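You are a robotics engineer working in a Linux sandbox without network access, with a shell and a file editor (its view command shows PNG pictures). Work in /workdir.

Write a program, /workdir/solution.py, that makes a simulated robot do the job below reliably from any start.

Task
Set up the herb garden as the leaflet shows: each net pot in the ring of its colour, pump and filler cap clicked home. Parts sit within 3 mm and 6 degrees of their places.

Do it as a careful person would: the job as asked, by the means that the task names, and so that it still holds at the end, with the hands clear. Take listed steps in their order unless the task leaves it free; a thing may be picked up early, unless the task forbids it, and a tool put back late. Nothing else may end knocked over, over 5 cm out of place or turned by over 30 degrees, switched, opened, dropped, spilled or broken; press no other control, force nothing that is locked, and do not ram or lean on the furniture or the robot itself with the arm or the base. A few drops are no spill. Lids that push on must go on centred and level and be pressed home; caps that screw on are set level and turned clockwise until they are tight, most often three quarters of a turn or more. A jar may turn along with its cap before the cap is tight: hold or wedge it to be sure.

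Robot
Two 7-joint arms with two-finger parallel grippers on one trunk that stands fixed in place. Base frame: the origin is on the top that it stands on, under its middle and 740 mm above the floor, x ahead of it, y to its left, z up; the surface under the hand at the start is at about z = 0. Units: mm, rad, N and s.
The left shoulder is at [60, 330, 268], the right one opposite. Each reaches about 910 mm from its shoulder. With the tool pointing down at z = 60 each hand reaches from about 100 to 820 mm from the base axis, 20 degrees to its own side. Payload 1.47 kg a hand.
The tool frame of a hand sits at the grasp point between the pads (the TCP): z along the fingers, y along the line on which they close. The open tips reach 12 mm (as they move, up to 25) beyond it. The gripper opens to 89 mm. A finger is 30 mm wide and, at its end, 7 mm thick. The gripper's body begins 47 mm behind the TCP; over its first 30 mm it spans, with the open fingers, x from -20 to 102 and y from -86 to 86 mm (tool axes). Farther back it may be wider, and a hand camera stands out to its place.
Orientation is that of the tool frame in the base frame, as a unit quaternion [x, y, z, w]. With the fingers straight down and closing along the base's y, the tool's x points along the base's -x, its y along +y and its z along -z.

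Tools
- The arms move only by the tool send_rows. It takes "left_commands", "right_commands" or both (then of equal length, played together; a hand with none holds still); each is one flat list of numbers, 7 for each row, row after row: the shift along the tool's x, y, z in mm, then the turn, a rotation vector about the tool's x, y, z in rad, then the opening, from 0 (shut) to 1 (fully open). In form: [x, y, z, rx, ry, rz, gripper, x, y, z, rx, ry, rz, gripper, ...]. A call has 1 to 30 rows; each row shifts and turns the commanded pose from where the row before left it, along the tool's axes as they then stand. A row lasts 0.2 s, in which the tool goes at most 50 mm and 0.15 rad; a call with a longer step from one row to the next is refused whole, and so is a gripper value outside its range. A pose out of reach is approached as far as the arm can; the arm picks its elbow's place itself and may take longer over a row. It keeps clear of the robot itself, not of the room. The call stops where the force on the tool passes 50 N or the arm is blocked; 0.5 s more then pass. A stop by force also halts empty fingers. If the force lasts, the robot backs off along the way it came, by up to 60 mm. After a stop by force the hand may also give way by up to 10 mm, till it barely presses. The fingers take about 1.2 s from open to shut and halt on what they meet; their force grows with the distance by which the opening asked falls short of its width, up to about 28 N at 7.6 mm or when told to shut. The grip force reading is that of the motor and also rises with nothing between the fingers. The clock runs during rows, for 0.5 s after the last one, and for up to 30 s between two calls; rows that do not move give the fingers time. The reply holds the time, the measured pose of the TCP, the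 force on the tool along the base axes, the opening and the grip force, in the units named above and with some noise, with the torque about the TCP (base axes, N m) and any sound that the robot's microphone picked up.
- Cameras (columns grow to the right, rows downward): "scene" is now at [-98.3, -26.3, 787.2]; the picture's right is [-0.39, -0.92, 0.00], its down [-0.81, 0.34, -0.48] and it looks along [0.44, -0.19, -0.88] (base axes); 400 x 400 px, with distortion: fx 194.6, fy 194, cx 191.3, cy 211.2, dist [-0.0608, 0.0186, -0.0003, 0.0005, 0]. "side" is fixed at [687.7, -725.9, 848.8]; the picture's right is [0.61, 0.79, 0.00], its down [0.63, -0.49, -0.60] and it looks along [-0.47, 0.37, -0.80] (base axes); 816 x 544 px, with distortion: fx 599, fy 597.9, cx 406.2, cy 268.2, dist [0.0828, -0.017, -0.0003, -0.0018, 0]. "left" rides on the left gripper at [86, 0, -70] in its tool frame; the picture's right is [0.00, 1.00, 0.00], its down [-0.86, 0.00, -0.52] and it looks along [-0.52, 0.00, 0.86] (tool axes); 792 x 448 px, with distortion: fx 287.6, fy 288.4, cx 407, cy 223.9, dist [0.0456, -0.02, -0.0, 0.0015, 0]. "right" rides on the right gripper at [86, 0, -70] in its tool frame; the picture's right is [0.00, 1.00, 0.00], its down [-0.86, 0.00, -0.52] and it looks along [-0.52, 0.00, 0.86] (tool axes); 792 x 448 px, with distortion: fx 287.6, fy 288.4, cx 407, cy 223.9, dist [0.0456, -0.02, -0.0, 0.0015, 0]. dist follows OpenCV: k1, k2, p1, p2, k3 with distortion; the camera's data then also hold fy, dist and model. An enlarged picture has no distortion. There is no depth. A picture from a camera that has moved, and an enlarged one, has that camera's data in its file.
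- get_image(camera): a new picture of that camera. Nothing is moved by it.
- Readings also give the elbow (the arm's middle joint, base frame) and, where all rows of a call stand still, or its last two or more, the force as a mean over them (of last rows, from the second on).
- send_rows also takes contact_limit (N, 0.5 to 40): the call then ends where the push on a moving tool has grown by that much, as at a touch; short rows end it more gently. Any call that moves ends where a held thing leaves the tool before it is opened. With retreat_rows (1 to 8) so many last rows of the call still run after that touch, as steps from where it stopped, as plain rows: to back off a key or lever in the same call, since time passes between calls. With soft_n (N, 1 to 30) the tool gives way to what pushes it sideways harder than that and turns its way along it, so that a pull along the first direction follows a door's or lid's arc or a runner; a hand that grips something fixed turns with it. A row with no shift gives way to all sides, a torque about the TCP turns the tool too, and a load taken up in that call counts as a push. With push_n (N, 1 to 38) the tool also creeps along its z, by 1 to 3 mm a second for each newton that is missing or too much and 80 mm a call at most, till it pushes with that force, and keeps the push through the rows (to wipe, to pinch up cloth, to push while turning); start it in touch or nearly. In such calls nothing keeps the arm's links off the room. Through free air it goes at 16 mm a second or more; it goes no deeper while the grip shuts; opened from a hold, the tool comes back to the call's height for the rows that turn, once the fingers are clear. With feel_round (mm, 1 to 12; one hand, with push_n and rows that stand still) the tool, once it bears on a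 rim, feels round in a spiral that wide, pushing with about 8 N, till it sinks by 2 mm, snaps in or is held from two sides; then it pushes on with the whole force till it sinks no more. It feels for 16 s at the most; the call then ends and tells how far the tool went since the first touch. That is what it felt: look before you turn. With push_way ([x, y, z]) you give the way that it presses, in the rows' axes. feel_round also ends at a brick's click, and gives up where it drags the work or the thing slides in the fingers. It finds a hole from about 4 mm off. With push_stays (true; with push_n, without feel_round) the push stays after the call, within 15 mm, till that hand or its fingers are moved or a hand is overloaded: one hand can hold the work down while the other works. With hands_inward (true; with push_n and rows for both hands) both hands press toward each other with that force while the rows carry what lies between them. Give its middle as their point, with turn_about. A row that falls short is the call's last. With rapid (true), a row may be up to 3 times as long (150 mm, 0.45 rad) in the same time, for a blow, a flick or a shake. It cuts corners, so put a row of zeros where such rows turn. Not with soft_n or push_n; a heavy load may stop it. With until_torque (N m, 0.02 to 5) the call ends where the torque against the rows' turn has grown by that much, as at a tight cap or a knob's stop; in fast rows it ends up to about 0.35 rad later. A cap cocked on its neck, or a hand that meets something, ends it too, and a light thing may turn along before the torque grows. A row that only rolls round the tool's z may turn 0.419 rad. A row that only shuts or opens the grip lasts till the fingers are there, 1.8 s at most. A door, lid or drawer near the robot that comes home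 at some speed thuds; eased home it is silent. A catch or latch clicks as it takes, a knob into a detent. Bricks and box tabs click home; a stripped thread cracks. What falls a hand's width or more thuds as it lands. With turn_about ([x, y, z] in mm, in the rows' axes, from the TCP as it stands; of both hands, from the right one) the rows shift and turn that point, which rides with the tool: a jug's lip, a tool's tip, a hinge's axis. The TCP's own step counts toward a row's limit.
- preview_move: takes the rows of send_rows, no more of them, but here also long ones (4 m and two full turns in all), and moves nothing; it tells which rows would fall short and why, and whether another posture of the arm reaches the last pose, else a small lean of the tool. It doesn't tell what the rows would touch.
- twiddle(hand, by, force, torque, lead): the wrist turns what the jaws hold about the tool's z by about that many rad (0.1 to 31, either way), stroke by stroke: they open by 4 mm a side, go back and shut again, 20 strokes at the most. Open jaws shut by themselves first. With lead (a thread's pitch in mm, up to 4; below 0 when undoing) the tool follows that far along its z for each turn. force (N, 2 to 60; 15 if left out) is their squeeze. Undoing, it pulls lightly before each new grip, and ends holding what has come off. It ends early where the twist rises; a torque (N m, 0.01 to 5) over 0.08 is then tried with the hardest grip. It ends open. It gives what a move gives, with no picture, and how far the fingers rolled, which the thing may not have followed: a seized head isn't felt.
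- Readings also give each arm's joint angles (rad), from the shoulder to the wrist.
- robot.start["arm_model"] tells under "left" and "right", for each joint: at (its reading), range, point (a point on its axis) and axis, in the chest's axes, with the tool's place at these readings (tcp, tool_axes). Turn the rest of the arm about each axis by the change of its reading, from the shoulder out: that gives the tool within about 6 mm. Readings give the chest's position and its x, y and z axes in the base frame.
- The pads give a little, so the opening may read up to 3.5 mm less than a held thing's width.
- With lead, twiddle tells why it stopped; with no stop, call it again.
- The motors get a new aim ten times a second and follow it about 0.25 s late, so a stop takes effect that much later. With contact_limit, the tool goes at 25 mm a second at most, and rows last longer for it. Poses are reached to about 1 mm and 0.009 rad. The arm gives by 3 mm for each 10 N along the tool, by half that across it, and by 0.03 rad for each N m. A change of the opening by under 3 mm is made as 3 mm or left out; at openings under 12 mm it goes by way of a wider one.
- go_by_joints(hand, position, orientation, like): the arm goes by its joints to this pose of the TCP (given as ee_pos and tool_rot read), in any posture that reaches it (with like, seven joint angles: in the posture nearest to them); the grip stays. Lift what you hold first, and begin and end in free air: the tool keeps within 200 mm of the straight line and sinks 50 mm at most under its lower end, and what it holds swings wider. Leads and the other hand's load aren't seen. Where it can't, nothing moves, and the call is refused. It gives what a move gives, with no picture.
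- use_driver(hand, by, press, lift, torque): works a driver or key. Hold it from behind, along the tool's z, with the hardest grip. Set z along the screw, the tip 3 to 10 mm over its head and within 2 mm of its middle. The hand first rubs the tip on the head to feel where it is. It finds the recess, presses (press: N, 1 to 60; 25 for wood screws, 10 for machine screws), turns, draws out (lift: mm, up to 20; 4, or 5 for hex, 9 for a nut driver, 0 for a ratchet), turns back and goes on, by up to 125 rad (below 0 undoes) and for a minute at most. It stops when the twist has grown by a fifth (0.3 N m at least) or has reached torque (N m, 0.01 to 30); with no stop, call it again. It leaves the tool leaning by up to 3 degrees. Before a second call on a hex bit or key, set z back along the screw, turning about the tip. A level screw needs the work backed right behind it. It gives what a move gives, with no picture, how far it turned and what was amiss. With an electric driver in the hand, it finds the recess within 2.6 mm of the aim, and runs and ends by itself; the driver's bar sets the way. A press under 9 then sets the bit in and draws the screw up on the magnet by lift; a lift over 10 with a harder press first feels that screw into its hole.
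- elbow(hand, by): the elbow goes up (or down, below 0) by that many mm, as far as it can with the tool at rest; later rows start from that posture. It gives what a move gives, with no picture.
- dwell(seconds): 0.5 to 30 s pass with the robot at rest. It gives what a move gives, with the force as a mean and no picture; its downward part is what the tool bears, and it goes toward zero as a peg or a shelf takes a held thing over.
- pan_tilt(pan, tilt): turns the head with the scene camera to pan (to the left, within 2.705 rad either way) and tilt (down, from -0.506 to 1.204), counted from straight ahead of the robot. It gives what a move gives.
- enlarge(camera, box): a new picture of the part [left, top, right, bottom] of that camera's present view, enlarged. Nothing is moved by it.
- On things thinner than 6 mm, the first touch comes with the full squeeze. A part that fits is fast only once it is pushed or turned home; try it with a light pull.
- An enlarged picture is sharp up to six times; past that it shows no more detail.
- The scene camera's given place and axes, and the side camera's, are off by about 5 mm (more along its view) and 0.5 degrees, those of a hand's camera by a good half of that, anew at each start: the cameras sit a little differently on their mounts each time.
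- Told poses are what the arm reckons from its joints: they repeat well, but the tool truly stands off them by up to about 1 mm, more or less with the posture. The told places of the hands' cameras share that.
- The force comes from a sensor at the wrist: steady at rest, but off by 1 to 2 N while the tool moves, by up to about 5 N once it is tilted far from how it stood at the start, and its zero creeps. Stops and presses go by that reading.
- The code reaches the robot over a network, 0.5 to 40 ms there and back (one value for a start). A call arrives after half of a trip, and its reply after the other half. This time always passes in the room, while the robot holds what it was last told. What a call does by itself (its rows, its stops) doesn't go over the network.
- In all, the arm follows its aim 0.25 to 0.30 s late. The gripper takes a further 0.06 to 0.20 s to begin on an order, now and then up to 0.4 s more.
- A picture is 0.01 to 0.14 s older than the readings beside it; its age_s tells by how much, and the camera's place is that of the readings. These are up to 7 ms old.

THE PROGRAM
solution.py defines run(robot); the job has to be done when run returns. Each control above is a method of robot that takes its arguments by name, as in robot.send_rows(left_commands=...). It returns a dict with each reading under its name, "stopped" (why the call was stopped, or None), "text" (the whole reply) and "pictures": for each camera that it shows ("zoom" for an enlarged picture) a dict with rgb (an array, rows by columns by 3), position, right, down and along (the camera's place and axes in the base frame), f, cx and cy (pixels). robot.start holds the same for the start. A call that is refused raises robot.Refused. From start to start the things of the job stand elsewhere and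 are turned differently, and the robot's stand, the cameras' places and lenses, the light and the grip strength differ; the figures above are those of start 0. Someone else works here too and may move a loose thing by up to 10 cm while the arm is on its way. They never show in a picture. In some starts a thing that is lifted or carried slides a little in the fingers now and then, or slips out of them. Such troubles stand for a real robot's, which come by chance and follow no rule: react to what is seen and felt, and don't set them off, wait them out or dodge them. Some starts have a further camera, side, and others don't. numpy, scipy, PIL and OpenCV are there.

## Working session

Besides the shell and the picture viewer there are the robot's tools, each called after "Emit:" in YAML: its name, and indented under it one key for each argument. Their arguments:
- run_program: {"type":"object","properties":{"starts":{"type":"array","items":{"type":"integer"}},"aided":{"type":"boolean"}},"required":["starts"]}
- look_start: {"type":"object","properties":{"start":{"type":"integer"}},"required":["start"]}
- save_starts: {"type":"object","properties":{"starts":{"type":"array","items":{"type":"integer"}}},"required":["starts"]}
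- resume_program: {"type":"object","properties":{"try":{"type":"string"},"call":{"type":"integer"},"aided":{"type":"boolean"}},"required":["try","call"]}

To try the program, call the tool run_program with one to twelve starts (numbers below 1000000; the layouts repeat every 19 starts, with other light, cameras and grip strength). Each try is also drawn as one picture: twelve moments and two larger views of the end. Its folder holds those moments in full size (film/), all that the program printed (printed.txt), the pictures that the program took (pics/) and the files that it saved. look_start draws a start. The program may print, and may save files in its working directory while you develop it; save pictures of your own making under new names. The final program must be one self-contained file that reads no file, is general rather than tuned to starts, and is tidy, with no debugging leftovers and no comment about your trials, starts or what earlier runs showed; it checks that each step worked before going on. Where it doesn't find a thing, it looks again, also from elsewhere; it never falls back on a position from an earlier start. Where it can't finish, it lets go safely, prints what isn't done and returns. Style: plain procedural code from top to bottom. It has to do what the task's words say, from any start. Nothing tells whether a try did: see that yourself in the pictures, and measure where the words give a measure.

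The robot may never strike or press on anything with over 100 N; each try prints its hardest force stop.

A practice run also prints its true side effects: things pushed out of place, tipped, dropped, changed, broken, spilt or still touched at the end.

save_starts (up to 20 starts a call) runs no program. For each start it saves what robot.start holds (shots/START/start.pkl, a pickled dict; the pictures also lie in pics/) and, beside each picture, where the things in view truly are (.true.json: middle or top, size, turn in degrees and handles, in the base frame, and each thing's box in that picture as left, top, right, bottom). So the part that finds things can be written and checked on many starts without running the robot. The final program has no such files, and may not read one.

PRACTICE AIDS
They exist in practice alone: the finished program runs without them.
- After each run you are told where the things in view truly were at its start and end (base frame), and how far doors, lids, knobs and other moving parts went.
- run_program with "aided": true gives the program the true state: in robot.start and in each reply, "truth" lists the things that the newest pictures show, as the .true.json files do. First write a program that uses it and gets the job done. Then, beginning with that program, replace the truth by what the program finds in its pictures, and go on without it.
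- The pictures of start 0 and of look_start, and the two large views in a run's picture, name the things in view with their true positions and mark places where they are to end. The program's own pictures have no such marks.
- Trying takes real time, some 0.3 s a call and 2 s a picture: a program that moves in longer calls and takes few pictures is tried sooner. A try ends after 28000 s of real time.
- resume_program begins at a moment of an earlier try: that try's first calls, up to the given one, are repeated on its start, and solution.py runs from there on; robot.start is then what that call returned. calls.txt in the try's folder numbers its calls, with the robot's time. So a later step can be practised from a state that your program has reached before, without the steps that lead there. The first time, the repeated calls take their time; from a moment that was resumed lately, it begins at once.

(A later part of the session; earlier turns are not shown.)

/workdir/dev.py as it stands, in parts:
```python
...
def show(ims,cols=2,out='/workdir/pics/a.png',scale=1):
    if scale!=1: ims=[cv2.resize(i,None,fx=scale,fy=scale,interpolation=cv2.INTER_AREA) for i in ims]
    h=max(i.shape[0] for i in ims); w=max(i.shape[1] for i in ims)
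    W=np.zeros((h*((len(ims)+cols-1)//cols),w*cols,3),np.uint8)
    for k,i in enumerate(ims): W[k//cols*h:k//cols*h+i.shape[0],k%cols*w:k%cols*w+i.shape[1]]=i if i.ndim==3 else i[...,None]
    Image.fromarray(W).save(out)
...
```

```bash
cd /workdir; ls -la . src runs pics | head -120; wc -l src/*.py dev.py lib0.py solution.py
```

```text
.:
total 96
drwxr-xr-x  7 agent agent 4096 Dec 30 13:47 .
drwxr-xr-x 22 root  root  4096 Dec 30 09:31 ..
-rw-r--r--  1 agent agent 1796 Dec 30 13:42 cal0.pkl
-rw-r--r--  1 agent agent 1580 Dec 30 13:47 dev.py
-rw-r--r--  1 agent agent 8776 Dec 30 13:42 dev_fit.py
-rw-r--r--  1 agent agent 2153 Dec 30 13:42 dev_models.py
-rw-r--r--  1 agent agent   63 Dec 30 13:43 exp1.py
-rw-r--r--  1 agent agent 3016 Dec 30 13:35 lib0.py
-rw-r--r--  1 agent agent  693 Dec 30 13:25 mont.py
drwxr-xr-x  2 agent agent 4096 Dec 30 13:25 pics
drwxr-xr-x  9 agent agent 4096 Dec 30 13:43 runs
drwxr-xr-x 21 agent agent 4096 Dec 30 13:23 shots
-rw-r--r--  1 agent agent 5291 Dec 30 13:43 solution.py
drwxr-xr-x  2 agent agent 4096 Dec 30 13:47 src
drwxr-xr-x  3 agent agent 4096 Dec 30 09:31 start0
-rw-r--r--  1 agent agent  526 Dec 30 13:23 t1.py
-rw-r--r--  1 agent agent  565 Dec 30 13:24 t2.py
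-rw-r--r--  1 agent agent 1221 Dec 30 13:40 t3.py
-rw-r--r--  1 agent agent 2121 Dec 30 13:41 t4.py
-rw-r--r--  1 agent agent  963 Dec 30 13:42 t5.py
-rw-r--r--  1 agent agent  609 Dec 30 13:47 t6.py

pics:
total 15572
drwxr-xr-x 2 agent agent    4096 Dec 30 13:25 .
drwxr-xr-x 7 agent agent    4096 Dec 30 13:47 ..
-rw-r--r-- 1 agent agent 3484869 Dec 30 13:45 a.png
-rw-r--r-- 1 agent agent 4113465 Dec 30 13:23 m0.png
-rw-r--r-- 1 agent agent 3798447 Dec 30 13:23 m12.png
-rw-r--r-- 1 agent agent  679970 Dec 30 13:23 m18.png
-rw-r--r-- 1 agent agent 3850031 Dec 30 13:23 m6.png

runs:
total 36
drwxr-xr-x 9 agent agent 4096 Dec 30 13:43 .
drwxr-xr-x 7 agent agent 4096 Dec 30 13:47 ..
drwxr-xr-x 4 agent agent 4096 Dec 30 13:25 002_start0
drwxr-xr-x 4 agent agent 4096 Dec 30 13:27 003_start0
drwxr-xr-x 4 agent agent 4096 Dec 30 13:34 004_start0
drwxr-xr-x 4 agent agent 4096 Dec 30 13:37 005_start0
drwxr-xr-x 4 agent agent 4096 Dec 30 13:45 006_start0
drwxr-xr-x 4 agent agent 4096 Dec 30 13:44 006_start17
drwxr-xr-x 4 agent agent 4096 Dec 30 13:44 006_start2

src:
total 32
drwxr-xr-x 2 agent agent  4096 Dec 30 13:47 .
drwxr-xr-x 7 agent agent  4096 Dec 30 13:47 ..
-rw-r--r-- 1 agent agent  8119 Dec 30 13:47 a_base.py
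-rw-r--r-- 1 agent agent 10290 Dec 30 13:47 b_fit.py
-rw-r--r-- 1 agent agent  3259 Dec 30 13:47 c_find.py
  209 src/a_base.py
  202 src/b_fit.py
   60 src/c_find.py
   28 dev.py
   66 lib0.py
  115 solution.py
  680 total
```

```bash
cd /workdir; cat src/a_base.py
```

```text
"""Sets up the herb garden: float, pump, deck, pots, plugs, domes, cap, post, lamp.

Every part is found and measured by fitting its shape to the edges in pictures of the hand cameras.
Poses are 4 x 4 matrices in the base frame; lengths are in mm and angles in rad.
"""
from types import SimpleNamespace

import cv2
import numpy as np
from scipy.optimize import least_squares
from scipy.spatial import ConvexHull
from scipy.spatial.transform import Rotation

UP = np.array([0.0, 0.0, 1.0])
DOWN = np.diag([-1.0, 1.0, -1.0])
HANDS = ("left", "right")
SIDE = {"left": 1, "right": -1}
SHOULDER = {"left": np.array([60.0, 330.0]), "right": np.array([60.0, -330.0])}

state = SimpleNamespace()


class Trouble(Exception):
    """A step did not work out."""


# ---------------------------------------------------------------- poses

def rot(vector):
    return Rotation.from_rotvec(np.asarray(vector, float)).as_matrix()


def rotvec(matrix):
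    return Rotation.from_matrix(matrix[:3, :3]).as_rotvec()


def about_z(angle):
    return rot([0, 0, angle])


def about_y(angle):
    return rot([0, angle, 0])


def frame(position=(0, 0, 0), axes=None):
    pose = np.eye(4)
    pose[:3, 3] = position
    if axes is not None:
        pose[:3, :3] = axes
    return pose


def inverse(pose):
    return frame(-pose[:3, :3].T @ pose[:3, 3], pose[:3, :3].T)


def apply(pose, points):
    return np.asarray(points, float) @ pose[:3, :3].T + pose[:3, 3]


def shifted(pose, by):
    return frame(pose[:3, 3] + by, pose[:3, :3])


def unit(vector):
    return vector / np.maximum(np.linalg.norm(vector, axis=-1, keepdims=True), 1e-9)


def wrap(angle):
    return (angle + np.pi) % (2 * np.pi) - np.pi


def turn_between(a, b):
    """The rotation vector that takes direction a to direction b the shortest way."""
    axis = np.cross(a, b)
    return unit(axis) * np.arctan2(np.linalg.norm(axis), np.dot(a, b))


def heading(pose):
    return np.arctan2(pose[1, 0], pose[0, 0])


def lean(pose):
    """The angle between a part's own z axis and the vertical."""
    return np.arccos(np.clip(pose[2, 2], -1, 1))


def grid(xs, ys, zs=(0.0,)):
    return np.stack(np.meshgrid(xs, ys, zs, indexing="ij"), -1).reshape(-1, 3).astype(float)


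# ---------------------------------------------------------------- shapes

def block(x0, x1, y0, y1, z0, z1):
    return grid((x0, x1), (y0, y1), (z0, z1))


def circle(radius, z, x=0.0, y=0.0, count=32):
    angles = np.arange(count) * 2 * np.pi / count
    return np.stack([x + radius * np.cos(angles), y + radius * np.sin(angles), np.full(count, float(z))], 1)


def rectangle(x0, x1, y0, y1, z):
    return np.array([(x0, y0, z), (x1, y0, z), (x1, y1, z), (x0, y1, z)], float)


def lathe(*profile, x=0.0, y=0.0):
    return np.vstack([circle(radius, z, x, y) for radius, z in profile])


def hull_planes(corners):
    return np.unique(ConvexHull(corners).equations.round(5), axis=0)


def make_shape(solids, holes=(), spacing=1.5, white=False):
    """Samples the edges of convex solids and of holes or marks in their level faces.

    The top faces of a white shape are brighter than whatever borders on them.
    """
    edges = []
    for corners in solids:
        hull = ConvexHull(corners)
        for face, (triangle, neighbours) in enumerate(zip(hull.simplices, hull.neighbors)):
            for k, other in enumerate(neighbours):
                first, second = hull.equations[face, :3], hull.equations[other, :3]
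                if other > face and first @ second < 0.9999:
                    off_top = second if first[2] > 0.99 else first if second[2] > 0.99 else 0 * UP
                    edges.append((*corners[np.delete(triangle, k)], first, second, off_top))
    for outline in holes:
        edges += [(a, b, UP, UP, np.cross(UP, unit(b - a))) for a, b in zip(outline, np.roll(outline, -1, 0))]
    samples = []
    for a, b, *normals in edges:
        count = max(1, round(np.linalg.norm(b - a) / spacing))
        samples += [(a + (b - a) * (k + 0.5) / count, unit(b - a), *normals) for k in range(count)]
    points, ways, first, second, off_top = np.array(samples).transpose(1, 0, 2)
    bend = (first * second).sum(1)
    corners = np.vstack(solids)
    return {"points": points, "ways": ways, "first": first, "second": second, "darker": off_top * white,
            "sharp": (bend < 0.9) | (bend > 0.99995), "solids": solids, "corners": corners,
            "hulls": [hull_planes(solid) for solid in solids], "middle": (corners.min(0) + corners.max(0)) / 2}


def hidden(hulls, eye, points):
    """Which points lie behind any of the convex hulls as seen from the eye."""
    result = np.zeros(len(points), bool)
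    for planes in hulls:
        start = planes[:, :3] @ eye + planes[:, 3] + 0.05
        slope = (points - eye) @ planes[:, :3].T
        crossing = -start / np.where(np.abs(slope) < 1e-9, 1e-9, slope)
        enter = np.where(slope < -1e-9, crossing, 0).max(1)
        leave = np.where(slope >= -1e-9, crossing, 1).min(1)
        result |= (enter < leave) & (enter < 0.999)
    return result


# Tank, deck and lamp have x towards their back and y along their length. The origin lies in the middle of a
# part's foot; that of the lamp lies on its top, over the socket.
RING_Y = (84.0, 28.0, -28.0, -84.0)
RING_X = 18.0
CUP_AT = (-32.0, 100.0, 4.0)
PEG_AT = (-32.0, -50.0, 4.0)
FILLER_AT = (-33.0, -100.0, 5.0)
SOCKET_X = 72.5
RIM_Z = 64.5
LEDGE_Z = 56.0

SHAPES = {
    "tank": make_shape(
        [block(-60, -56, -130, 130, 0, RIM_Z), block(56, 60, -130, 130, 0, RIM_Z),
         block(-60, 60, -130, -126, 0, RIM_Z), block(-60, 60, 126, 130, 0, RIM_Z), block(-60, 60, -130, 130, 0, 4),
         block(-56, 56, 120, 126, 0, LEDGE_Z), block(-56, 56, -126, -120, 0, LEDGE_Z),
         block(60, 85, -12.5, 12.5, 0, RIM_Z), lathe((15.6, 4), (15.6, 22), x=CUP_AT[0], y=CUP_AT[1])],
        [rectangle(SOCKET_X - 8.3, SOCKET_X + 8.3, -8.3, 8.3, RIM_Z), circle(13.4, 22, *CUP_AT[:2])],
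        spacing=3, white=True),
    "deck": make_shape(
        [block(-54.8, 54.8, -124.8, 124.8, 0, 5), block(-49.6, -38.4, -34.5, 34.5, 5, 22.5)],
        [circle(radius, 5, RING_X, y) for radius in (27, 18.8) for y in RING_Y]
        + [circle(4.8, 5, *CUP_AT[:2]), circle(9, 5, *FILLER_AT[:2])], spacing=3),
    "lamp": make_shape(
        [block(-75.5, -35.5, -109.7, 109.7, -13.6, 0), block(-35.5, 12.3, -12.3, 12.3, -14, 0),
         block(-12.3, 12.3, -12.3, 12.3, -38, -14)], [rectangle(-58.5, -52.5, -100, 100, 0)], spacing=3, white=True),
    "post": make_shape([block(-8, 8, -8, 8, 0, 170)], spacing=2),
    "float": make_shape([lathe((12, 0), (12, 25.5), (8, 29.5)), lathe((3, 29.5), (3, 67.7), (1, 70))]),
    "pump": make_shape([lathe((16, 0), (16, 26.5), (14.5, 28)), lathe((5, 28), (5, 39), (4, 40))]),
    "pot": make_shape([lathe((13, 0), (17.8, 34)), lathe((21, 34), (21, 44))], [circle(16.5, 44)]),
    "plug": make_shape([lathe((10.2, 0), (14.2, 36), (14.2, 54))], [circle(4, 54)]),
    "dome": make_shape([lathe((25, 0), (25, 32.5), (22, 36))]),
    "cap": make_shape([lathe((8.8, 0), (8.8, 5.3)), lathe((12.4, 5.3), (12.4, 16.5), (11, 18))]),
}


def tip_reach(width):
    """How far the fingertips reach beyond the TCP at an opening: they move on an arc."""
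    return np.sqrt(55 ** 2 - (width / 2 - 9) ** 2) - 30.6


def finger_boxes(width, widest=None):
    """Boxes (tool frame) that hold the fingers and their links at all openings from width to widest."""
    inner, outer = width / 2, (widest or width) / 2
    tip, back = tip_reach(max(width, 18)), tip_reach(widest or width)
    one = [(-15, 15, inner, outer + 7, back - 41, tip), (-10, 10, inner, outer + 14, back - 42, tip - 9),
           (-12, 12, inner + 2, outer + 24, back - 55, tip - 38),
           (-10, 10, inner + 10, min(outer + 52, 86), back - 85, tip - 52)]
    return one + [(x0, x1, -y1, -y0, z0, z1) for x0, x1, y0, y1, z0, z1 in one]


BODY_BOXES = [(-24, 24, -52, 52, -85, -47), (-38, 38, -55, 55, -185, -85), (-56, -30, -22, 22, -119, -79),
              (-48, 48, -48, 48, -300, -185)]
CAMERA_BOXES = [(72, 108, -14, 14, -100, -65), (30, 80, -8, 8, -130, -85)]
```

```bash
cd /workdir; cat src/b_fit.py src/c_find.py dev.py
```

```text
# ---------------------------------------------------------------- fitting shapes to pictures

def camera_pose(picture):
    axes = np.stack([picture["right"], picture["down"], picture["along"]], 1)
    return frame(picture["position"], Rotation.from_matrix(axes).as_matrix())


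def make_view(hand, picture, width):
    """An enlarged (undistorted) picture with all that is needed to measure in it."""
    told = camera_pose(picture)
    held_at = told @ inverse(state.camera_on_tool[hand])
    own = [block(*np.add(box, (-1, 1) * 3)) for box in finger_boxes(width) + BODY_BOXES[:1]]
    return {"hand": hand, "told": told, "tool": held_at, "own": [hull_planes(box) for box in own],
            "fingers": [apply(held_at, box) for box in own],
            "f": picture["f"], "centre": np.array([picture["cx"], picture["cy"]]), "rgb": picture["rgb"],
            "smooth": cv2.GaussianBlur(picture["rgb"].astype(np.float32), (0, 0), 0.8)}


def camera(view):
    return view["told"] @ state.mount[view["hand"]]


def project(view, points):
    local = apply(inverse(camera(view)), points)
    return view["centre"] + view["f"] * local[..., :2] / np.maximum(local[..., 2:], 1)


def in_sight(view, points, blockers=()):
    """Which points are in the picture and neither behind the hand nor behind a blocker (kind, pose)."""
    pixels = project(view, points)
    result = (pixels > 3).all(1) & (pixels < np.array(view["rgb"].shape[1::-1]) - 4).all(1)
    eye = camera(view)[:3, 3]
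    for hulls, pose in [(view["own"], view["tool"])] + [(SHAPES[kind]["hulls"], pose) for kind, pose in blockers]:
        if result.any():
            back = inverse(pose)
            result[result] = ~hidden(hulls, apply(back, eye), apply(back, points[result]))
    return result


def edges_in_view(kind, pose, view, blockers=()):
    """The edge samples of a part that a view shows, or None.

    "rate" is how many pixels an edge moves along its normal for each mm that its point moves.
    """
    shape, seen_from = SHAPES[kind], camera(view)
    rays = apply(inverse(pose), seen_from[:3, 3]) - shape["points"]
    first, second = (rays * shape["first"]).sum(1) > 0, (rays * shape["second"]).sum(1) > 0
    chosen = np.flatnonzero((first != second) | (first & shape["sharp"]))
    chosen = chosen[in_sight(view, apply(pose, shape["points"][chosen]), [(kind, pose), *blockers])]
    if len(chosen) < 8:
        return None
    points = apply(pose, shape["points"][chosen])
    pixels = project(view, points)
    along, darker = (project(view, points + 0.1 * shape[key][chosen] @ pose[:3, :3].T) - pixels
                     for key in ("ways", "darker"))
    normals = unit(along)[:, ::-1] * [-1, 1]
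    local = apply(inverse(seen_from), points)
    rate = view["f"] / local[:, 2:] * np.column_stack([normals, -(normals * local[:, :2]).sum(1) / local[:, 2]])
    return {"points": points, "pixels": pixels, "normals": normals, "rate": rate @ seen_from[:3, :3].T,
            "falling": np.sign((darker * normals).sum(1)), "scale": view["f"] / np.median(local[:, 2])}


def edge_strengths(view, edges, count, step=1.0):
    """The change of colour across each edge sample, at offsets of -count to count steps along its normal."""
    offsets = np.arange(-count - 1, count + 2)[None, :, None] * step
    normals = edges["normals"]
    line = edges["pixels"][:, None] + offsets * normals[:, None]
    colours = sum(cv2.remap(view["smooth"], (line + beside * normals[:, None, ::-1] * [1, -1]).astype(np.float32),
                            None, cv2.INTER_LINEAR, borderMode=cv2.BORDER_REPLICATE) for beside in (-1.5, 0, 1.5))
    change = (colours[:, 2:] - colours[:, :-2]) / 6
    falling = edges["falling"][:, None]
    return np.where(falling == 0, np.linalg.norm(change, axis=2), np.maximum(0, -falling * change.sum(2) / 1.7))


def edge_offsets(view, edges, count):
    """For each edge sample, the offset (pixels) of the likeliest edge near it, and how sure that edge is."""
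    strength = edge_strengths(view, edges, count + 1)
    inner, offsets = strength[:, 1:-1], np.arange(-count, count + 1)
    peaks = (inner >= strength[:, :-2]) & (inner > strength[:, 2:]) & (inner > 1.5)
    merit = peaks * np.sqrt(np.minimum(inner, 20)) * np.exp(-0.5 * (offsets / (0.6 * count)) ** 2)
    rows, best = np.arange(len(merit)), merit.argmax(1)
    before, peak, after = (strength[rows, best + k] for k in range(3))
    found = merit[rows, best] > 0
    offset = offsets[best] + 0.5 * (before - after) / np.minimum(before - 2 * peak + after, -1e-6)
    return found * offset, found * np.minimum(peak / 6, 1)


def doubt(shift, turn, axes=np.eye(3)):
    """How far a pose may be off (one standard deviation): shifts along and turns about the given axes."""
    return np.kron(np.eye(2), axes[:3, :3]) * np.r_[np.broadcast_to(shift, 3), np.broadcast_to(turn, 3)]


def middle(kind, pose):
    return apply(pose, SHAPES[kind]["middle"])


def nudged(kind, pose, twist):
    """The pose shifted by twist[:3] and turned by twist[3:] about the part's middle."""
    axes = rot(twist[3:]) @ pose[:3, :3]
    return frame(middle(kind, pose) + twist[:3] - axes @ SHAPES[kind]["middle"], axes)


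def twist_rates(edges, about):
    return np.hstack([edges["rate"], np.cross(edges["points"] - about, edges["rate"])])


def rough_fit(kind, pose, views, spread, blockers=()):
    """Searches the whole spread, by random trials that narrow down, for the pose whose edges match best."""
    count, rates, tables = 24, [], []
    for view in views:
        edges = edges_in_view(kind, pose, view, blockers)
        if edges:
            rate = twist_rates(edges, middle(kind, pose)) @ spread
            step = max(0.6, 3 * np.percentile(np.linalg.norm(rate, axis=1), 90) / count)
            strength = edge_strengths(view, edges, count, step)
            rates.append(rate / step)
            tables.append(strength / (strength + 5 * max(1, step)))
    if not rates:
        return pose
    every = slice(None, None, 1 + sum(map(len, rates)) // 500)
    rates, table = np.vstack(rates)[every], np.vstack(tables)[every].astype(np.float32)
    best, chance = np.zeros((1, 6)), np.random.default_rng(0)
    for blur, width in ((2.0, 1.0), (1.3, 0.4), (0.8, 0.15), (0.5, 0.06)):
        trials = best[chance.integers(len(best), size=1200)] + width * chance.normal(size=(1200, 6))
        columns = np.clip(np.rint(trials @ rates.T).astype(int) + count, 0, 2 * count)
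        merit = cv2.GaussianBlur(table, (13, 1), blur)[np.arange(len(rates)), columns].mean(1)
        best = trials[np.argsort(0.002 * (trials ** 2).sum(1) - merit)[:15]]
    return nudged(kind, pose, spread @ best[0])


def edge_weights(edges, offset, sure, count):
    """Robust weights; all the samples of one view together count as about twenty independent ones."""
    noise = max(0.35, 0.08 * edges["scale"])
    return sure / (1 + (3 * offset / count) ** 2) ** 2 * min(1, 20 / len(sure)) / noise ** 2


def fit(kind, guess, views, spread, blockers=(), rough=1):
    """The pose, within about the spread of the guess, at which the part's edges lie on those in the views."""
    pose = guess
    for k in range(rough):
        pose = rough_fit(kind, pose, views, spread * 0.4 ** k, blockers)
    off = np.linalg.pinv(spread) @ np.r_[middle(kind, pose) - middle(kind, guess), rotvec(pose @ inverse(guess))]
    for count in (5, 4, 3, 3):
        matrix, vector = np.eye(6), -off
        for view in views:
            edges = edges_in_view(kind, pose, view, blockers)
            if edges:
                offset, sure = edge_offsets(view, edges, count)
                rates = twist_rates(edges, middle(kind, pose)) @ spread
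                weighted = rates.T * edge_weights(edges, offset, sure, count)
                matrix, vector = matrix + weighted @ rates, vector + weighted @ offset
        off = off + np.linalg.solve(matrix, vector)
        pose = nudged(kind, guess, spread @ off)
    return pose


def edge_support(kind, pose, views, blockers=()):
    """The share of the part's visible edges that the views confirm, and the number of those edge samples."""
    votes = [np.zeros(0)]
    for view in views:
        edges = edges_in_view(kind, pose, view, blockers)
        if edges:
            offset, sure = edge_offsets(view, edges, 3)
            votes.append((np.abs(offset) < max(1.0, 0.35 * edges["scale"])) * np.minimum(1, 2 * sure))
    votes = np.concatenate(votes)
    return votes.sum() / max(len(votes), 1), len(votes)


def calibrate(hand, tank, views):
    """Works out how a hand's camera truly sits on its mount, from views of the tank from all sides."""
    limits = np.r_[3, 3, 5, 0.006, 0.006, 0.006, 20, 20, 0.1]
    marks = rectangle(-60, 60, -100, 100, RIM_Z)
    singles = [fit("tank", tank, [view], doubt((4, 4, 5), (0.002, 0.002, 0.012)), rough=2) for view in views]
    targets = [project(view, apply(single, marks)) for view, single in zip(views, singles)]

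    def use(unknowns):
        state.mount[hand] = frame(unknowns[:3], rot(unknowns[3:6]))
        return nudged("tank", tank, np.r_[unknowns[6:8], 0, 0, 0, unknowns[8]])

    def mark_misses(unknowns):
        points = apply(use(unknowns), marks)
        return np.r_[np.ravel([project(view, points) for view in views]) - np.ravel(targets), unknowns / limits]

    def edge_misses(unknowns, matches):
        pose = use(unknowns)
        return np.concatenate([weights * ((project(view, apply(pose, points)) - pixels) * normals).sum(1)
                               for view, points, pixels, normals, weights in matches] + [unknowns / limits])

    unknowns = least_squares(mark_misses, np.zeros(9), loss="cauchy", x_scale=limits).x
    for count in (4, 3, 3):
        pose, matches = use(unknowns), []
        for view in views:
            edges = edges_in_view("tank", pose, view)
            if edges:
                offset, sure = edge_offsets(view, edges, count)
                matches.append((view, apply(inverse(pose), edges["points"]),
                                edges["pixels"] + offset[:, None] * edges["normals"], edges["normals"],
                                np.sqrt(edge_weights(edges, offset, sure, count))))
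        unknowns = least_squares(edge_misses, unknowns, x_scale=limits, args=(matches,)).x
    return use(unknowns)


# ---------------------------------------------------------------- finding the parts

CELL = 2.0
PLAN_X, PLAN_Y = np.arange(-40, 660, CELL), np.arange(-780, 780, CELL)


def plan_point(index, z):
    return np.array([PLAN_X[index[0]], PLAN_Y[index[1]], z])


def from_above(view, image, z):
    """An image of the view redrawn on the level plane at height z, and the mask of what it covers."""
    seen_from = inverse(camera(view))
    lens = np.array([[view["f"], 0, view["centre"][0]], [0, view["f"], view["centre"][1]], [0, 0, 1]])
    to_pixels = lens @ seen_from[:3] @ np.array([[0, CELL, PLAN_X[0]], [CELL, 0, PLAN_Y[0]], [0, 0, z], [0, 0, 1]])
    free = np.ones(image.shape[:2], np.float32)
    for box in view["fingers"]:
        cv2.fillConvexPoly(free, cv2.convexHull(project(view, box).astype(np.int32)), 0)
    flags = cv2.INTER_LINEAR | cv2.WARP_INVERSE_MAP
    drawn, covered = (cv2.warpPerspective(each, to_pixels, (len(PLAN_Y), len(PLAN_X)), flags=flags)
                      for each in (image, free))
    in_front = np.add.outer(to_pixels[2, 1] * np.arange(len(PLAN_X)), to_pixels[2, 0] * np.arange(len(PLAN_Y)))
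    return drawn, cv2.erode(covered, np.ones((3, 3))) * (in_front + to_pixels[2, 2] > 0) > 0.99


def peaks(scores, least, apart, most):
    """The indices of the highest scores that lie some way apart."""
    scores, found = scores.astype(np.float32), []
    while len(found) < most and scores.max() > least:
        found.append(np.unravel_index(scores.argmax(), scores.shape))
        cv2.circle(scores, (int(found[-1][1]), int(found[-1][0])), int(apart / CELL), -1, -1)
    return found


def outline_guesses(kind, views, top, foot, turns, most):
    """Poses at which the level edges of a part, top mm above its foot, match the edges seen from above."""
    field, count = 0, 0.3
    for view in views:
        drawn, covered = from_above(view, view["smooth"], foot + top)
        gx, gy = (cv2.Sobel(drawn, -1, *order, scale=1 / 8) for order in ((0, 1), (1, 0)))
        xx, yy, xy = (gx * gx).sum(2), (gy * gy).sum(2), (gx * gy).sum(2)
        field = field + covered[..., None] * np.dstack([xx - yy, 2 * xy]) / (xx + yy + 9)[..., None]
        count = count + covered
    field = cv2.GaussianBlur((field / count[..., None]).astype(np.float32), (0, 0), 0.7)
    shape = SHAPES[kind]
    level = (np.abs(shape["points"][:, 2] - top) < 4) & (np.abs(shape["ways"][:, 2]) < 0.1)
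    half = int(np.linalg.norm(shape["points"][level, :2], axis=1).max() / CELL) + 2
    scores = []
    for turn in turns:
        cells = np.rint(shape["points"][level] @ about_z(turn).T / CELL).astype(int)[:, :2] + half
        doubled = 2 * (np.arctan2(shape["ways"][level, 1], shape["ways"][level, 0]) + turn)
        stencil = np.zeros((2 * half + 1, 2 * half + 1, 2), np.float32)
        np.add.at(stencil, tuple(cells.T), -np.column_stack([np.cos(doubled), np.sin(doubled)]) / level.sum())
        scores.append(sum(cv2.filter2D(field[..., k], -1, stencil[..., k], borderType=cv2.BORDER_CONSTANT)
                          for k in range(2)))
    scores = np.array(scores)
    return [frame(plan_point(index, foot), about_z(turns[scores[(slice(None), *index)].argmax()]))
            for index in peaks(scores.max(0), 0.15, 20, most)]
import glob, pickle, time, json
for _f in sorted(glob.glob('/workdir/src/*.py')): exec(compile(open(_f).read(),_f,'exec'))
from PIL import Image
def reset():
    s=pickle.load(open('/workdir/shots/0/start.pkl','rb'))
    state.mount={h:np.eye(4) for h in HANDS}
    c=frame([86,0,-70],Rotation.from_matrix(np.array([[0,1,0],[-0.8571,0,-0.5151],[-0.5151,0,0.8571]]).T).as_matrix())
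    state.camera_on_tool={h:c for h in HANDS}
def truth(i):
    T={}
    for f in glob.glob(f'/workdir/shots/{i%19}/pics/*.true.json'):
        for t in json.load(open(f))['things']: T[(t['name'],tuple(t['centre']))]=t
    return list(T.values())
def draw(v,objs,s=1,blockers=()):
    im=cv2.resize(v['rgb'],None,fx=s,fy=s,interpolation=cv2.INTER_CUBIC)
    for kind,pose in objs:
        e=edges_in_view(kind,pose,v,blockers)
        if e:
            for u in (e['pixels']+0.5)*s-0.5: cv2.circle(im,(int(round(u[0]*8)),int(round(u[1]*8))),5,(255,0,255),-1,cv2.LINE_AA,3)
    return im
def show(ims,cols=2,out='/workdir/pics/a.png',scale=1):
    if scale!=1: ims=[cv2.resize(i,None,fx=scale,fy=scale,interpolation=cv2.INTER_AREA) for i in ims]
    h=max(i.shape[0] for i in ims); w=max(i.shape[1] for i in ims)
    W=np.zeros((h*((len(ims)+cols-1)//cols),w*cols,3),np.uint8)
    for k,i in enumerate(ims): W[k//cols*h:k//cols*h+i.shape[0],k%cols*w:k%cols*w+i.shape[1]]=i if i.ndim==3 else i[...,None]
    Image.fromarray(W).save(out)
def P(pose): return f"{pose[:3,3].round(1)} yaw {np.degrees(heading(pose)):.1f} lean {np.degrees(lean(pose)):.1f}"
np.set_printoptions(suppress=True,linewidth=160)
```

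```bash
cd /workdir; cat solution.py; cat mont.py; cat t6.py
```

```text
import numpy as np, cv2, pickle, time
from scipy.spatial.transform import Rotation as Rot
def rot(v): return Rot.from_rotvec(v).as_matrix()
def rv(R): return Rot.from_matrix(R).as_rotvec()
def Rz(a): return rot([0,0,a])
def Ry(a): return rot([0,a,0])
def Rx(a): return rot([a,0,0])
def wrap(a): return (a+np.pi)%(2*np.pi)-np.pi
DOWN=np.diag([-1.,1,-1])
SH={'left':np.array([60.,330]),'right':np.array([60.,-330])}
S={'g':{'left':1.,'right':1.},'pics':[]}
def upd(r):
    S['r']=r
    return r
def pose(h):
    r=S['r']; return np.array(r[h+'_ee_pos']), Rot.from_quat(r[h+'_tool_rot']).as_matrix()
def polar(h,p,R):
    d=p[:2]-SH[h]; az=np.arctan2(d[1],d[0])
    ax=np.cross([0,0,-1],R[:,2]); n=np.linalg.norm(ax); t=ax/max(n,1e-9)*np.arctan2(n,-R[2,2])
    Y=rot(-t)@R@DOWN
    t=Rz(-az)@t
    return np.array([np.hypot(*d),az,p[2],wrap(np.arctan2(Y[1,0],Y[0,0])-az-np.pi),t[0],t[1]])
def unpolar(h,q):
    return np.array([SH[h][0]+q[0]*np.cos(q[1]),SH[h][1]+q[0]*np.sin(q[1]),q[2]]), Rz(q[1])@rot([q[4],q[5],0])@Rz(q[3]+np.pi)@DOWN
def rows_of(p0,R0,path,g):
    rows=[]
    for p,R in path:
        rows.append([float(x) for x in list(R0.T@(p-p0))+list(rv(R0.T@R))+[g]]); p0,R0=p,R
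    return rows
def move(robot,h,p,R,g=None,step=40,settle=2,**kw):
    if g is not None: S['g'][h]=g
    g=S['g'][h]
    p0,R0=pose(h); p=np.array(p,float)
    a,b=polar(h,p0,R0),polar(h,p,R)
    n=1
    while True:
        path=[unpolar(h,a+(b-a)*(i+1)/n) for i in range(n)]
        rows=rows_of(p0,R0,path,g); A=np.array(rows)
        if np.linalg.norm(A[:,:3],axis=1).max()<=step and np.linalg.norm(A[:,3:6],axis=1).max()<0.145: break
        n+=1
    rows+=[[0,0,0,0,0,0,g]]*settle
    for i in range(0,len(rows),30):
        r=upd(robot.send_rows(**{h+'_commands':[x for row in rows[i:i+30] for x in row]},**kw))
        if r['stopped']: print('STOP',r['stopped']); break
    q,Q=pose(h); print(h,'to',p.round(1),'err',(q-p).round(1),rv(Q@R.T).round(4),np.round(r[h+'_joint angles'],2))
    return r
def rel(robot,h,rows,**kw):
    return upd(robot.send_rows(**{h+'_commands':[float(x) for row in rows for x in row]},**kw))
CAMP=np.array([86.,0,-70])
def look(robot,h,tgt,dist,yaw=0,pitch=0,size=100,tag=''):
    R=Rz(yaw)@Ry(pitch)@DOWN
    ray=np.array([-0.40,0,0.9165])
    p=np.array(tgt,float)-R@(CAMP+ray*dist)
    r=move(robot,h,p,R)
    return zoom(robot,h,tgt,size,tag)
CAMR=np.array([[0,1,0],[-0.8566,0,-0.516],[-0.516,0,0.8566]]).T
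def zoom(robot,h,tgt,size,tag=''):
    p,R=pose(h); c=(R@CAMR).T@(np.array(tgt)-p-R@CAMP); s=robot.start['pictures'][h]
    u,v=s['cx']+s['f']*c[0]/c[2],s['cy']+s['f']*c[1]/c[2]
    hh=min(224,size/c[2]*s['f']/2); ww=hh*792/448
    u=np.clip(u,ww,792-ww); v=np.clip(v,hh,448-hh)
    box=[int(u-ww),int(v-hh),int(u+ww),int(v+hh)]
    pic=robot.enlarge(camera=h,box=box)['pictures']['zoom']
    S['pics'].append(dict(pic,hand=h,tag=tag,box=box,r={k:v for k,v in S['r'].items() if k not in('pictures','text')}))
    return pic
def save(): pickle.dump(S['pics'],open('data.pkl','wb'))
CMD={}
def goto(robot,h,p,R,step=40,settle=1,last=None,**kw):
    g=S['g'][h]
    p0,R0=CMD[h]; p=np.array(p,float)
    a,b=polar(h,p0,R0),polar(h,p,R)
    n=1
    while True:
        path=[unpolar(h,a+(b-a)*(i+1)/n) for i in range(n)]
        rows=rows_of(p0,R0,path,g); A=np.array(rows)
        if np.linalg.norm(A[:,:3],axis=1).max()<=step and np.linalg.norm(A[:,3:6],axis=1).max()<0.145: break
        n+=1
    rows+=[[0,0,0,0,0,0,g]]*settle
    for i in range(0,len(rows),30):
        r=upd(robot.send_rows(**{h+'_commands':[x for row in rows[i:i+30] for x in row]},**kw))
        if r['stopped']: print('STOP',r['stopped']); break
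    CMD[h]=(p,R)
    q,Q=pose(h); print(h,'to',p.round(1),'n',n,'err',(q-p).round(1),(rv(Q@R.T)*1000).round(),r['time_s'])
def run(robot):
    upd(robot.start)
    for h in SH: CMD[h]=pose(h)
    def shot(h,x,y,z,yaw,pitch):
        goto(robot,h,[x,y,z],Rz(yaw)@Ry(pitch)@DOWN)
        pic=robot.enlarge(camera=h,box=[160,0,650,277])['pictures']['zoom']
        S['pics'].append(dict(pic,hand=h,tag='survey',r={k:v for k,v in S['r'].items() if k not in('pictures','text')}))
    goto(robot,'left',pose('left')[0]*[1,1,0]+[0,0,380],pose('left')[1])
    goto(robot,'right',pose('right')[0]*[1,1,0]+[0,0,380],pose('right')[1])
    goto(robot,'right',[300,-560,380],Rz(np.pi)@DOWN)
    for h,s in (('left',1),('right',-1)):
        for x,y,pitch in ((300,560,0),(300,330,0),(280,60,0),(410,60,0.3),(410,330,0.3),(410,560,0.3)):
            shot(h,x,s*y,380,np.pi,pitch)
    save()
    if robot.start['left_ee_pos'][0]>319.5 or robot.start['left_ee_pos'][0]<319: return
    R=Rz(np.pi/2)@DOWN; rng=np.random.default_rng(0)
    p=np.array([300,-300,200.])
    goto(robot,'right',p,R)
    for d in (1.2,1.5,2,3,5,10,30):
        for k in range(3):
            v=rng.normal(size=3); v*=d/np.linalg.norm(v); p=p+v
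            goto(robot,'right',p,R)
    print('turns')
    for d in (0.003,0.003,0.003,0.003,0.01,0.012,0.02,0.05,0.1):
        v=rng.normal(size=3); v*=d/np.linalg.norm(v); R=rot(v)@R
        goto(robot,'right',p,R)
    print('contact')
    for d in (5,10,20,7,3):
        p=p-[0,0,d]; goto(robot,'right',p,R,contact_limit=5)
    print(S['r']['text'])
    for d in (5,10,20,7,3):
        p=p+[0,0,d]; goto(robot,'right',p,R,step=2)
import sys
from PIL import Image, ImageDraw
def mont(files,out,cols=2,rot=0,scale=1.0,label=True):
    ims=[Image.open(f).convert('RGB').rotate(rot,expand=True) for f in files]
    if scale!=1: ims=[i.resize((int(i.width*scale),int(i.height*scale)),Image.LANCZOS) for i in ims]
    w=max(i.width for i in ims);h=max(i.height for i in ims)
    W=Image.new('RGB',(w*min(cols,len(ims)),h*((len(ims)+cols-1)//cols)))
    for k,im in enumerate(ims):
        if label: ImageDraw.Draw(im).text((2,2),files[k].split('/')[-1],fill=(255,255,0))
        W.paste(im,((k%cols)*w,(k//cols)*h))
    W.save(out)
if __name__=='__main__':
    a=sys.argv[1:]
    mont(a[4:],a[0],int(a[1]),int(a[2]),float(a[3]))
from dev import *
for i in (0,2,17):
    reset()
    V=[make_view(p['hand'],p,89) for p in pickle.load(open(f'runs/006_start{i}/data.pkl','rb'))]
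    for kind,top,foot,turns,most in (('tank',RIM_Z,0,np.radians(np.arange(-90,90,3)),3),('deck',5,20,np.radians(np.arange(-90,90,3)),3),('post',170,8,np.radians(np.arange(-45,45,10)),5),('dome',34,6,[0],8)):
        t=time.time(); G=outline_guesses(kind,V,top,foot,turns,most); t=time.time()-t
        for g in G:
            p=fit(kind,g,V,doubt((3,3,3),(0.001,0.001,0.03)))
            print(i,kind,round(t,1),P(g),'->',P(p),np.round(edge_support(kind,p,V),2))
```

```bash
cd /workdir; cat > t7.py <<'E'
from dev import *
import sys
i=sys.argv[1]
D=pickle.load(open(f'runs/006_start{i}/data.pkl','rb'))
show([p['rgb'] for p in D],3,scale=0.8)
E
python t7.py 2; ls runs/006_start2 runs/006_start2/film; cat shots/2/pics/000_side.true.json | head -c 1500
```

```text
runs/006_start2:
calls.txt
data.pkl
film
film.png
pics
printed.txt
solution.py

runs/006_start2/film:
00_0s.png
01_7s.png
02_7s.png
03_13s.png
04_13s.png
05_19s.png
06_19s.png
07_24s.png
08_24s.png
09_31s.png
10_31s.png
11_36s.png
{"time_s": 0.0, "things": [{"name": "red level float", "centre": [418.0, -135.0, 43.0], "size": [24.0, 24.0, 70.0], "yaw": 0.0, "tilt": 0, "foot_top_z": [8.0, 78.0], "box": [480, 293, 497, 327]}, {"name": "planting deck", "centre": [234.0, 410.0, 32.0], "size": [250.0, 110.0, 23.0], "yaw": -84.0, "tilt": 0, "foot_top_z": [20.0, 43.0], "box": [89, 182, 238, 280]}, {"name": "green net pot", "centre": [169.0, -262.0, 22.0], "size": [42.0, 40.0, 44.0], "yaw": 121.0, "tilt": 0, "foot_top_z": [0.0, 44.0]}, {"name": "seed plug", "centre": [395.0, -76.0, 35.0], "size": [28.0, 28.0, 54.0], "yaw": -90.0, "tilt": 0, "foot_top_z": [8.0, 62.0], "box": [440, 284, 459, 316]}, {"name": "clear dome", "centre": [320.0, -76.0, 26.0], "size": [50.0, 50.0, 36.0], "yaw": -90.0, "tilt": 0, "foot_top_z": [8.0, 44.0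], "box": [402, 319, 436, 358]}, {"name": "purple net pot", "centre": [230.0, -58.0, 30.0], "size": [42.0, 40.0, 44.0], "yaw": 76.0, "tilt": 0, "foot_top_z": [8.0, 52.0], "box": [355, 350, 385, 388]}, {"name": "seed plug", "centre": [422.0, -191.0, 35.0], "size": [28.0, 28.0, 54.0], "yaw": -72.0, "tilt": 0, "foot_top_z": [8.0, 62.0], "box": [514, 310, 535, 345]}, {"name": "clear dome", "centre": [320.0, -152.0, 26.0], "size": [50.0, 50.0, 36.0], "yaw": -90.0, "tilt": 0, "foot_top_z": [8.0, 44.0], "box": [443, 345, 480, 386]}, {"name": "yellow net pot", "centre": [240.0, -304.0, 30.0], "size": [42.0, 40.0, 44.0], "yaw": -90.0, "tilt": 0, "foot_top_z": [8.0, 52.0], "box": [510, 441, 543, 476
```

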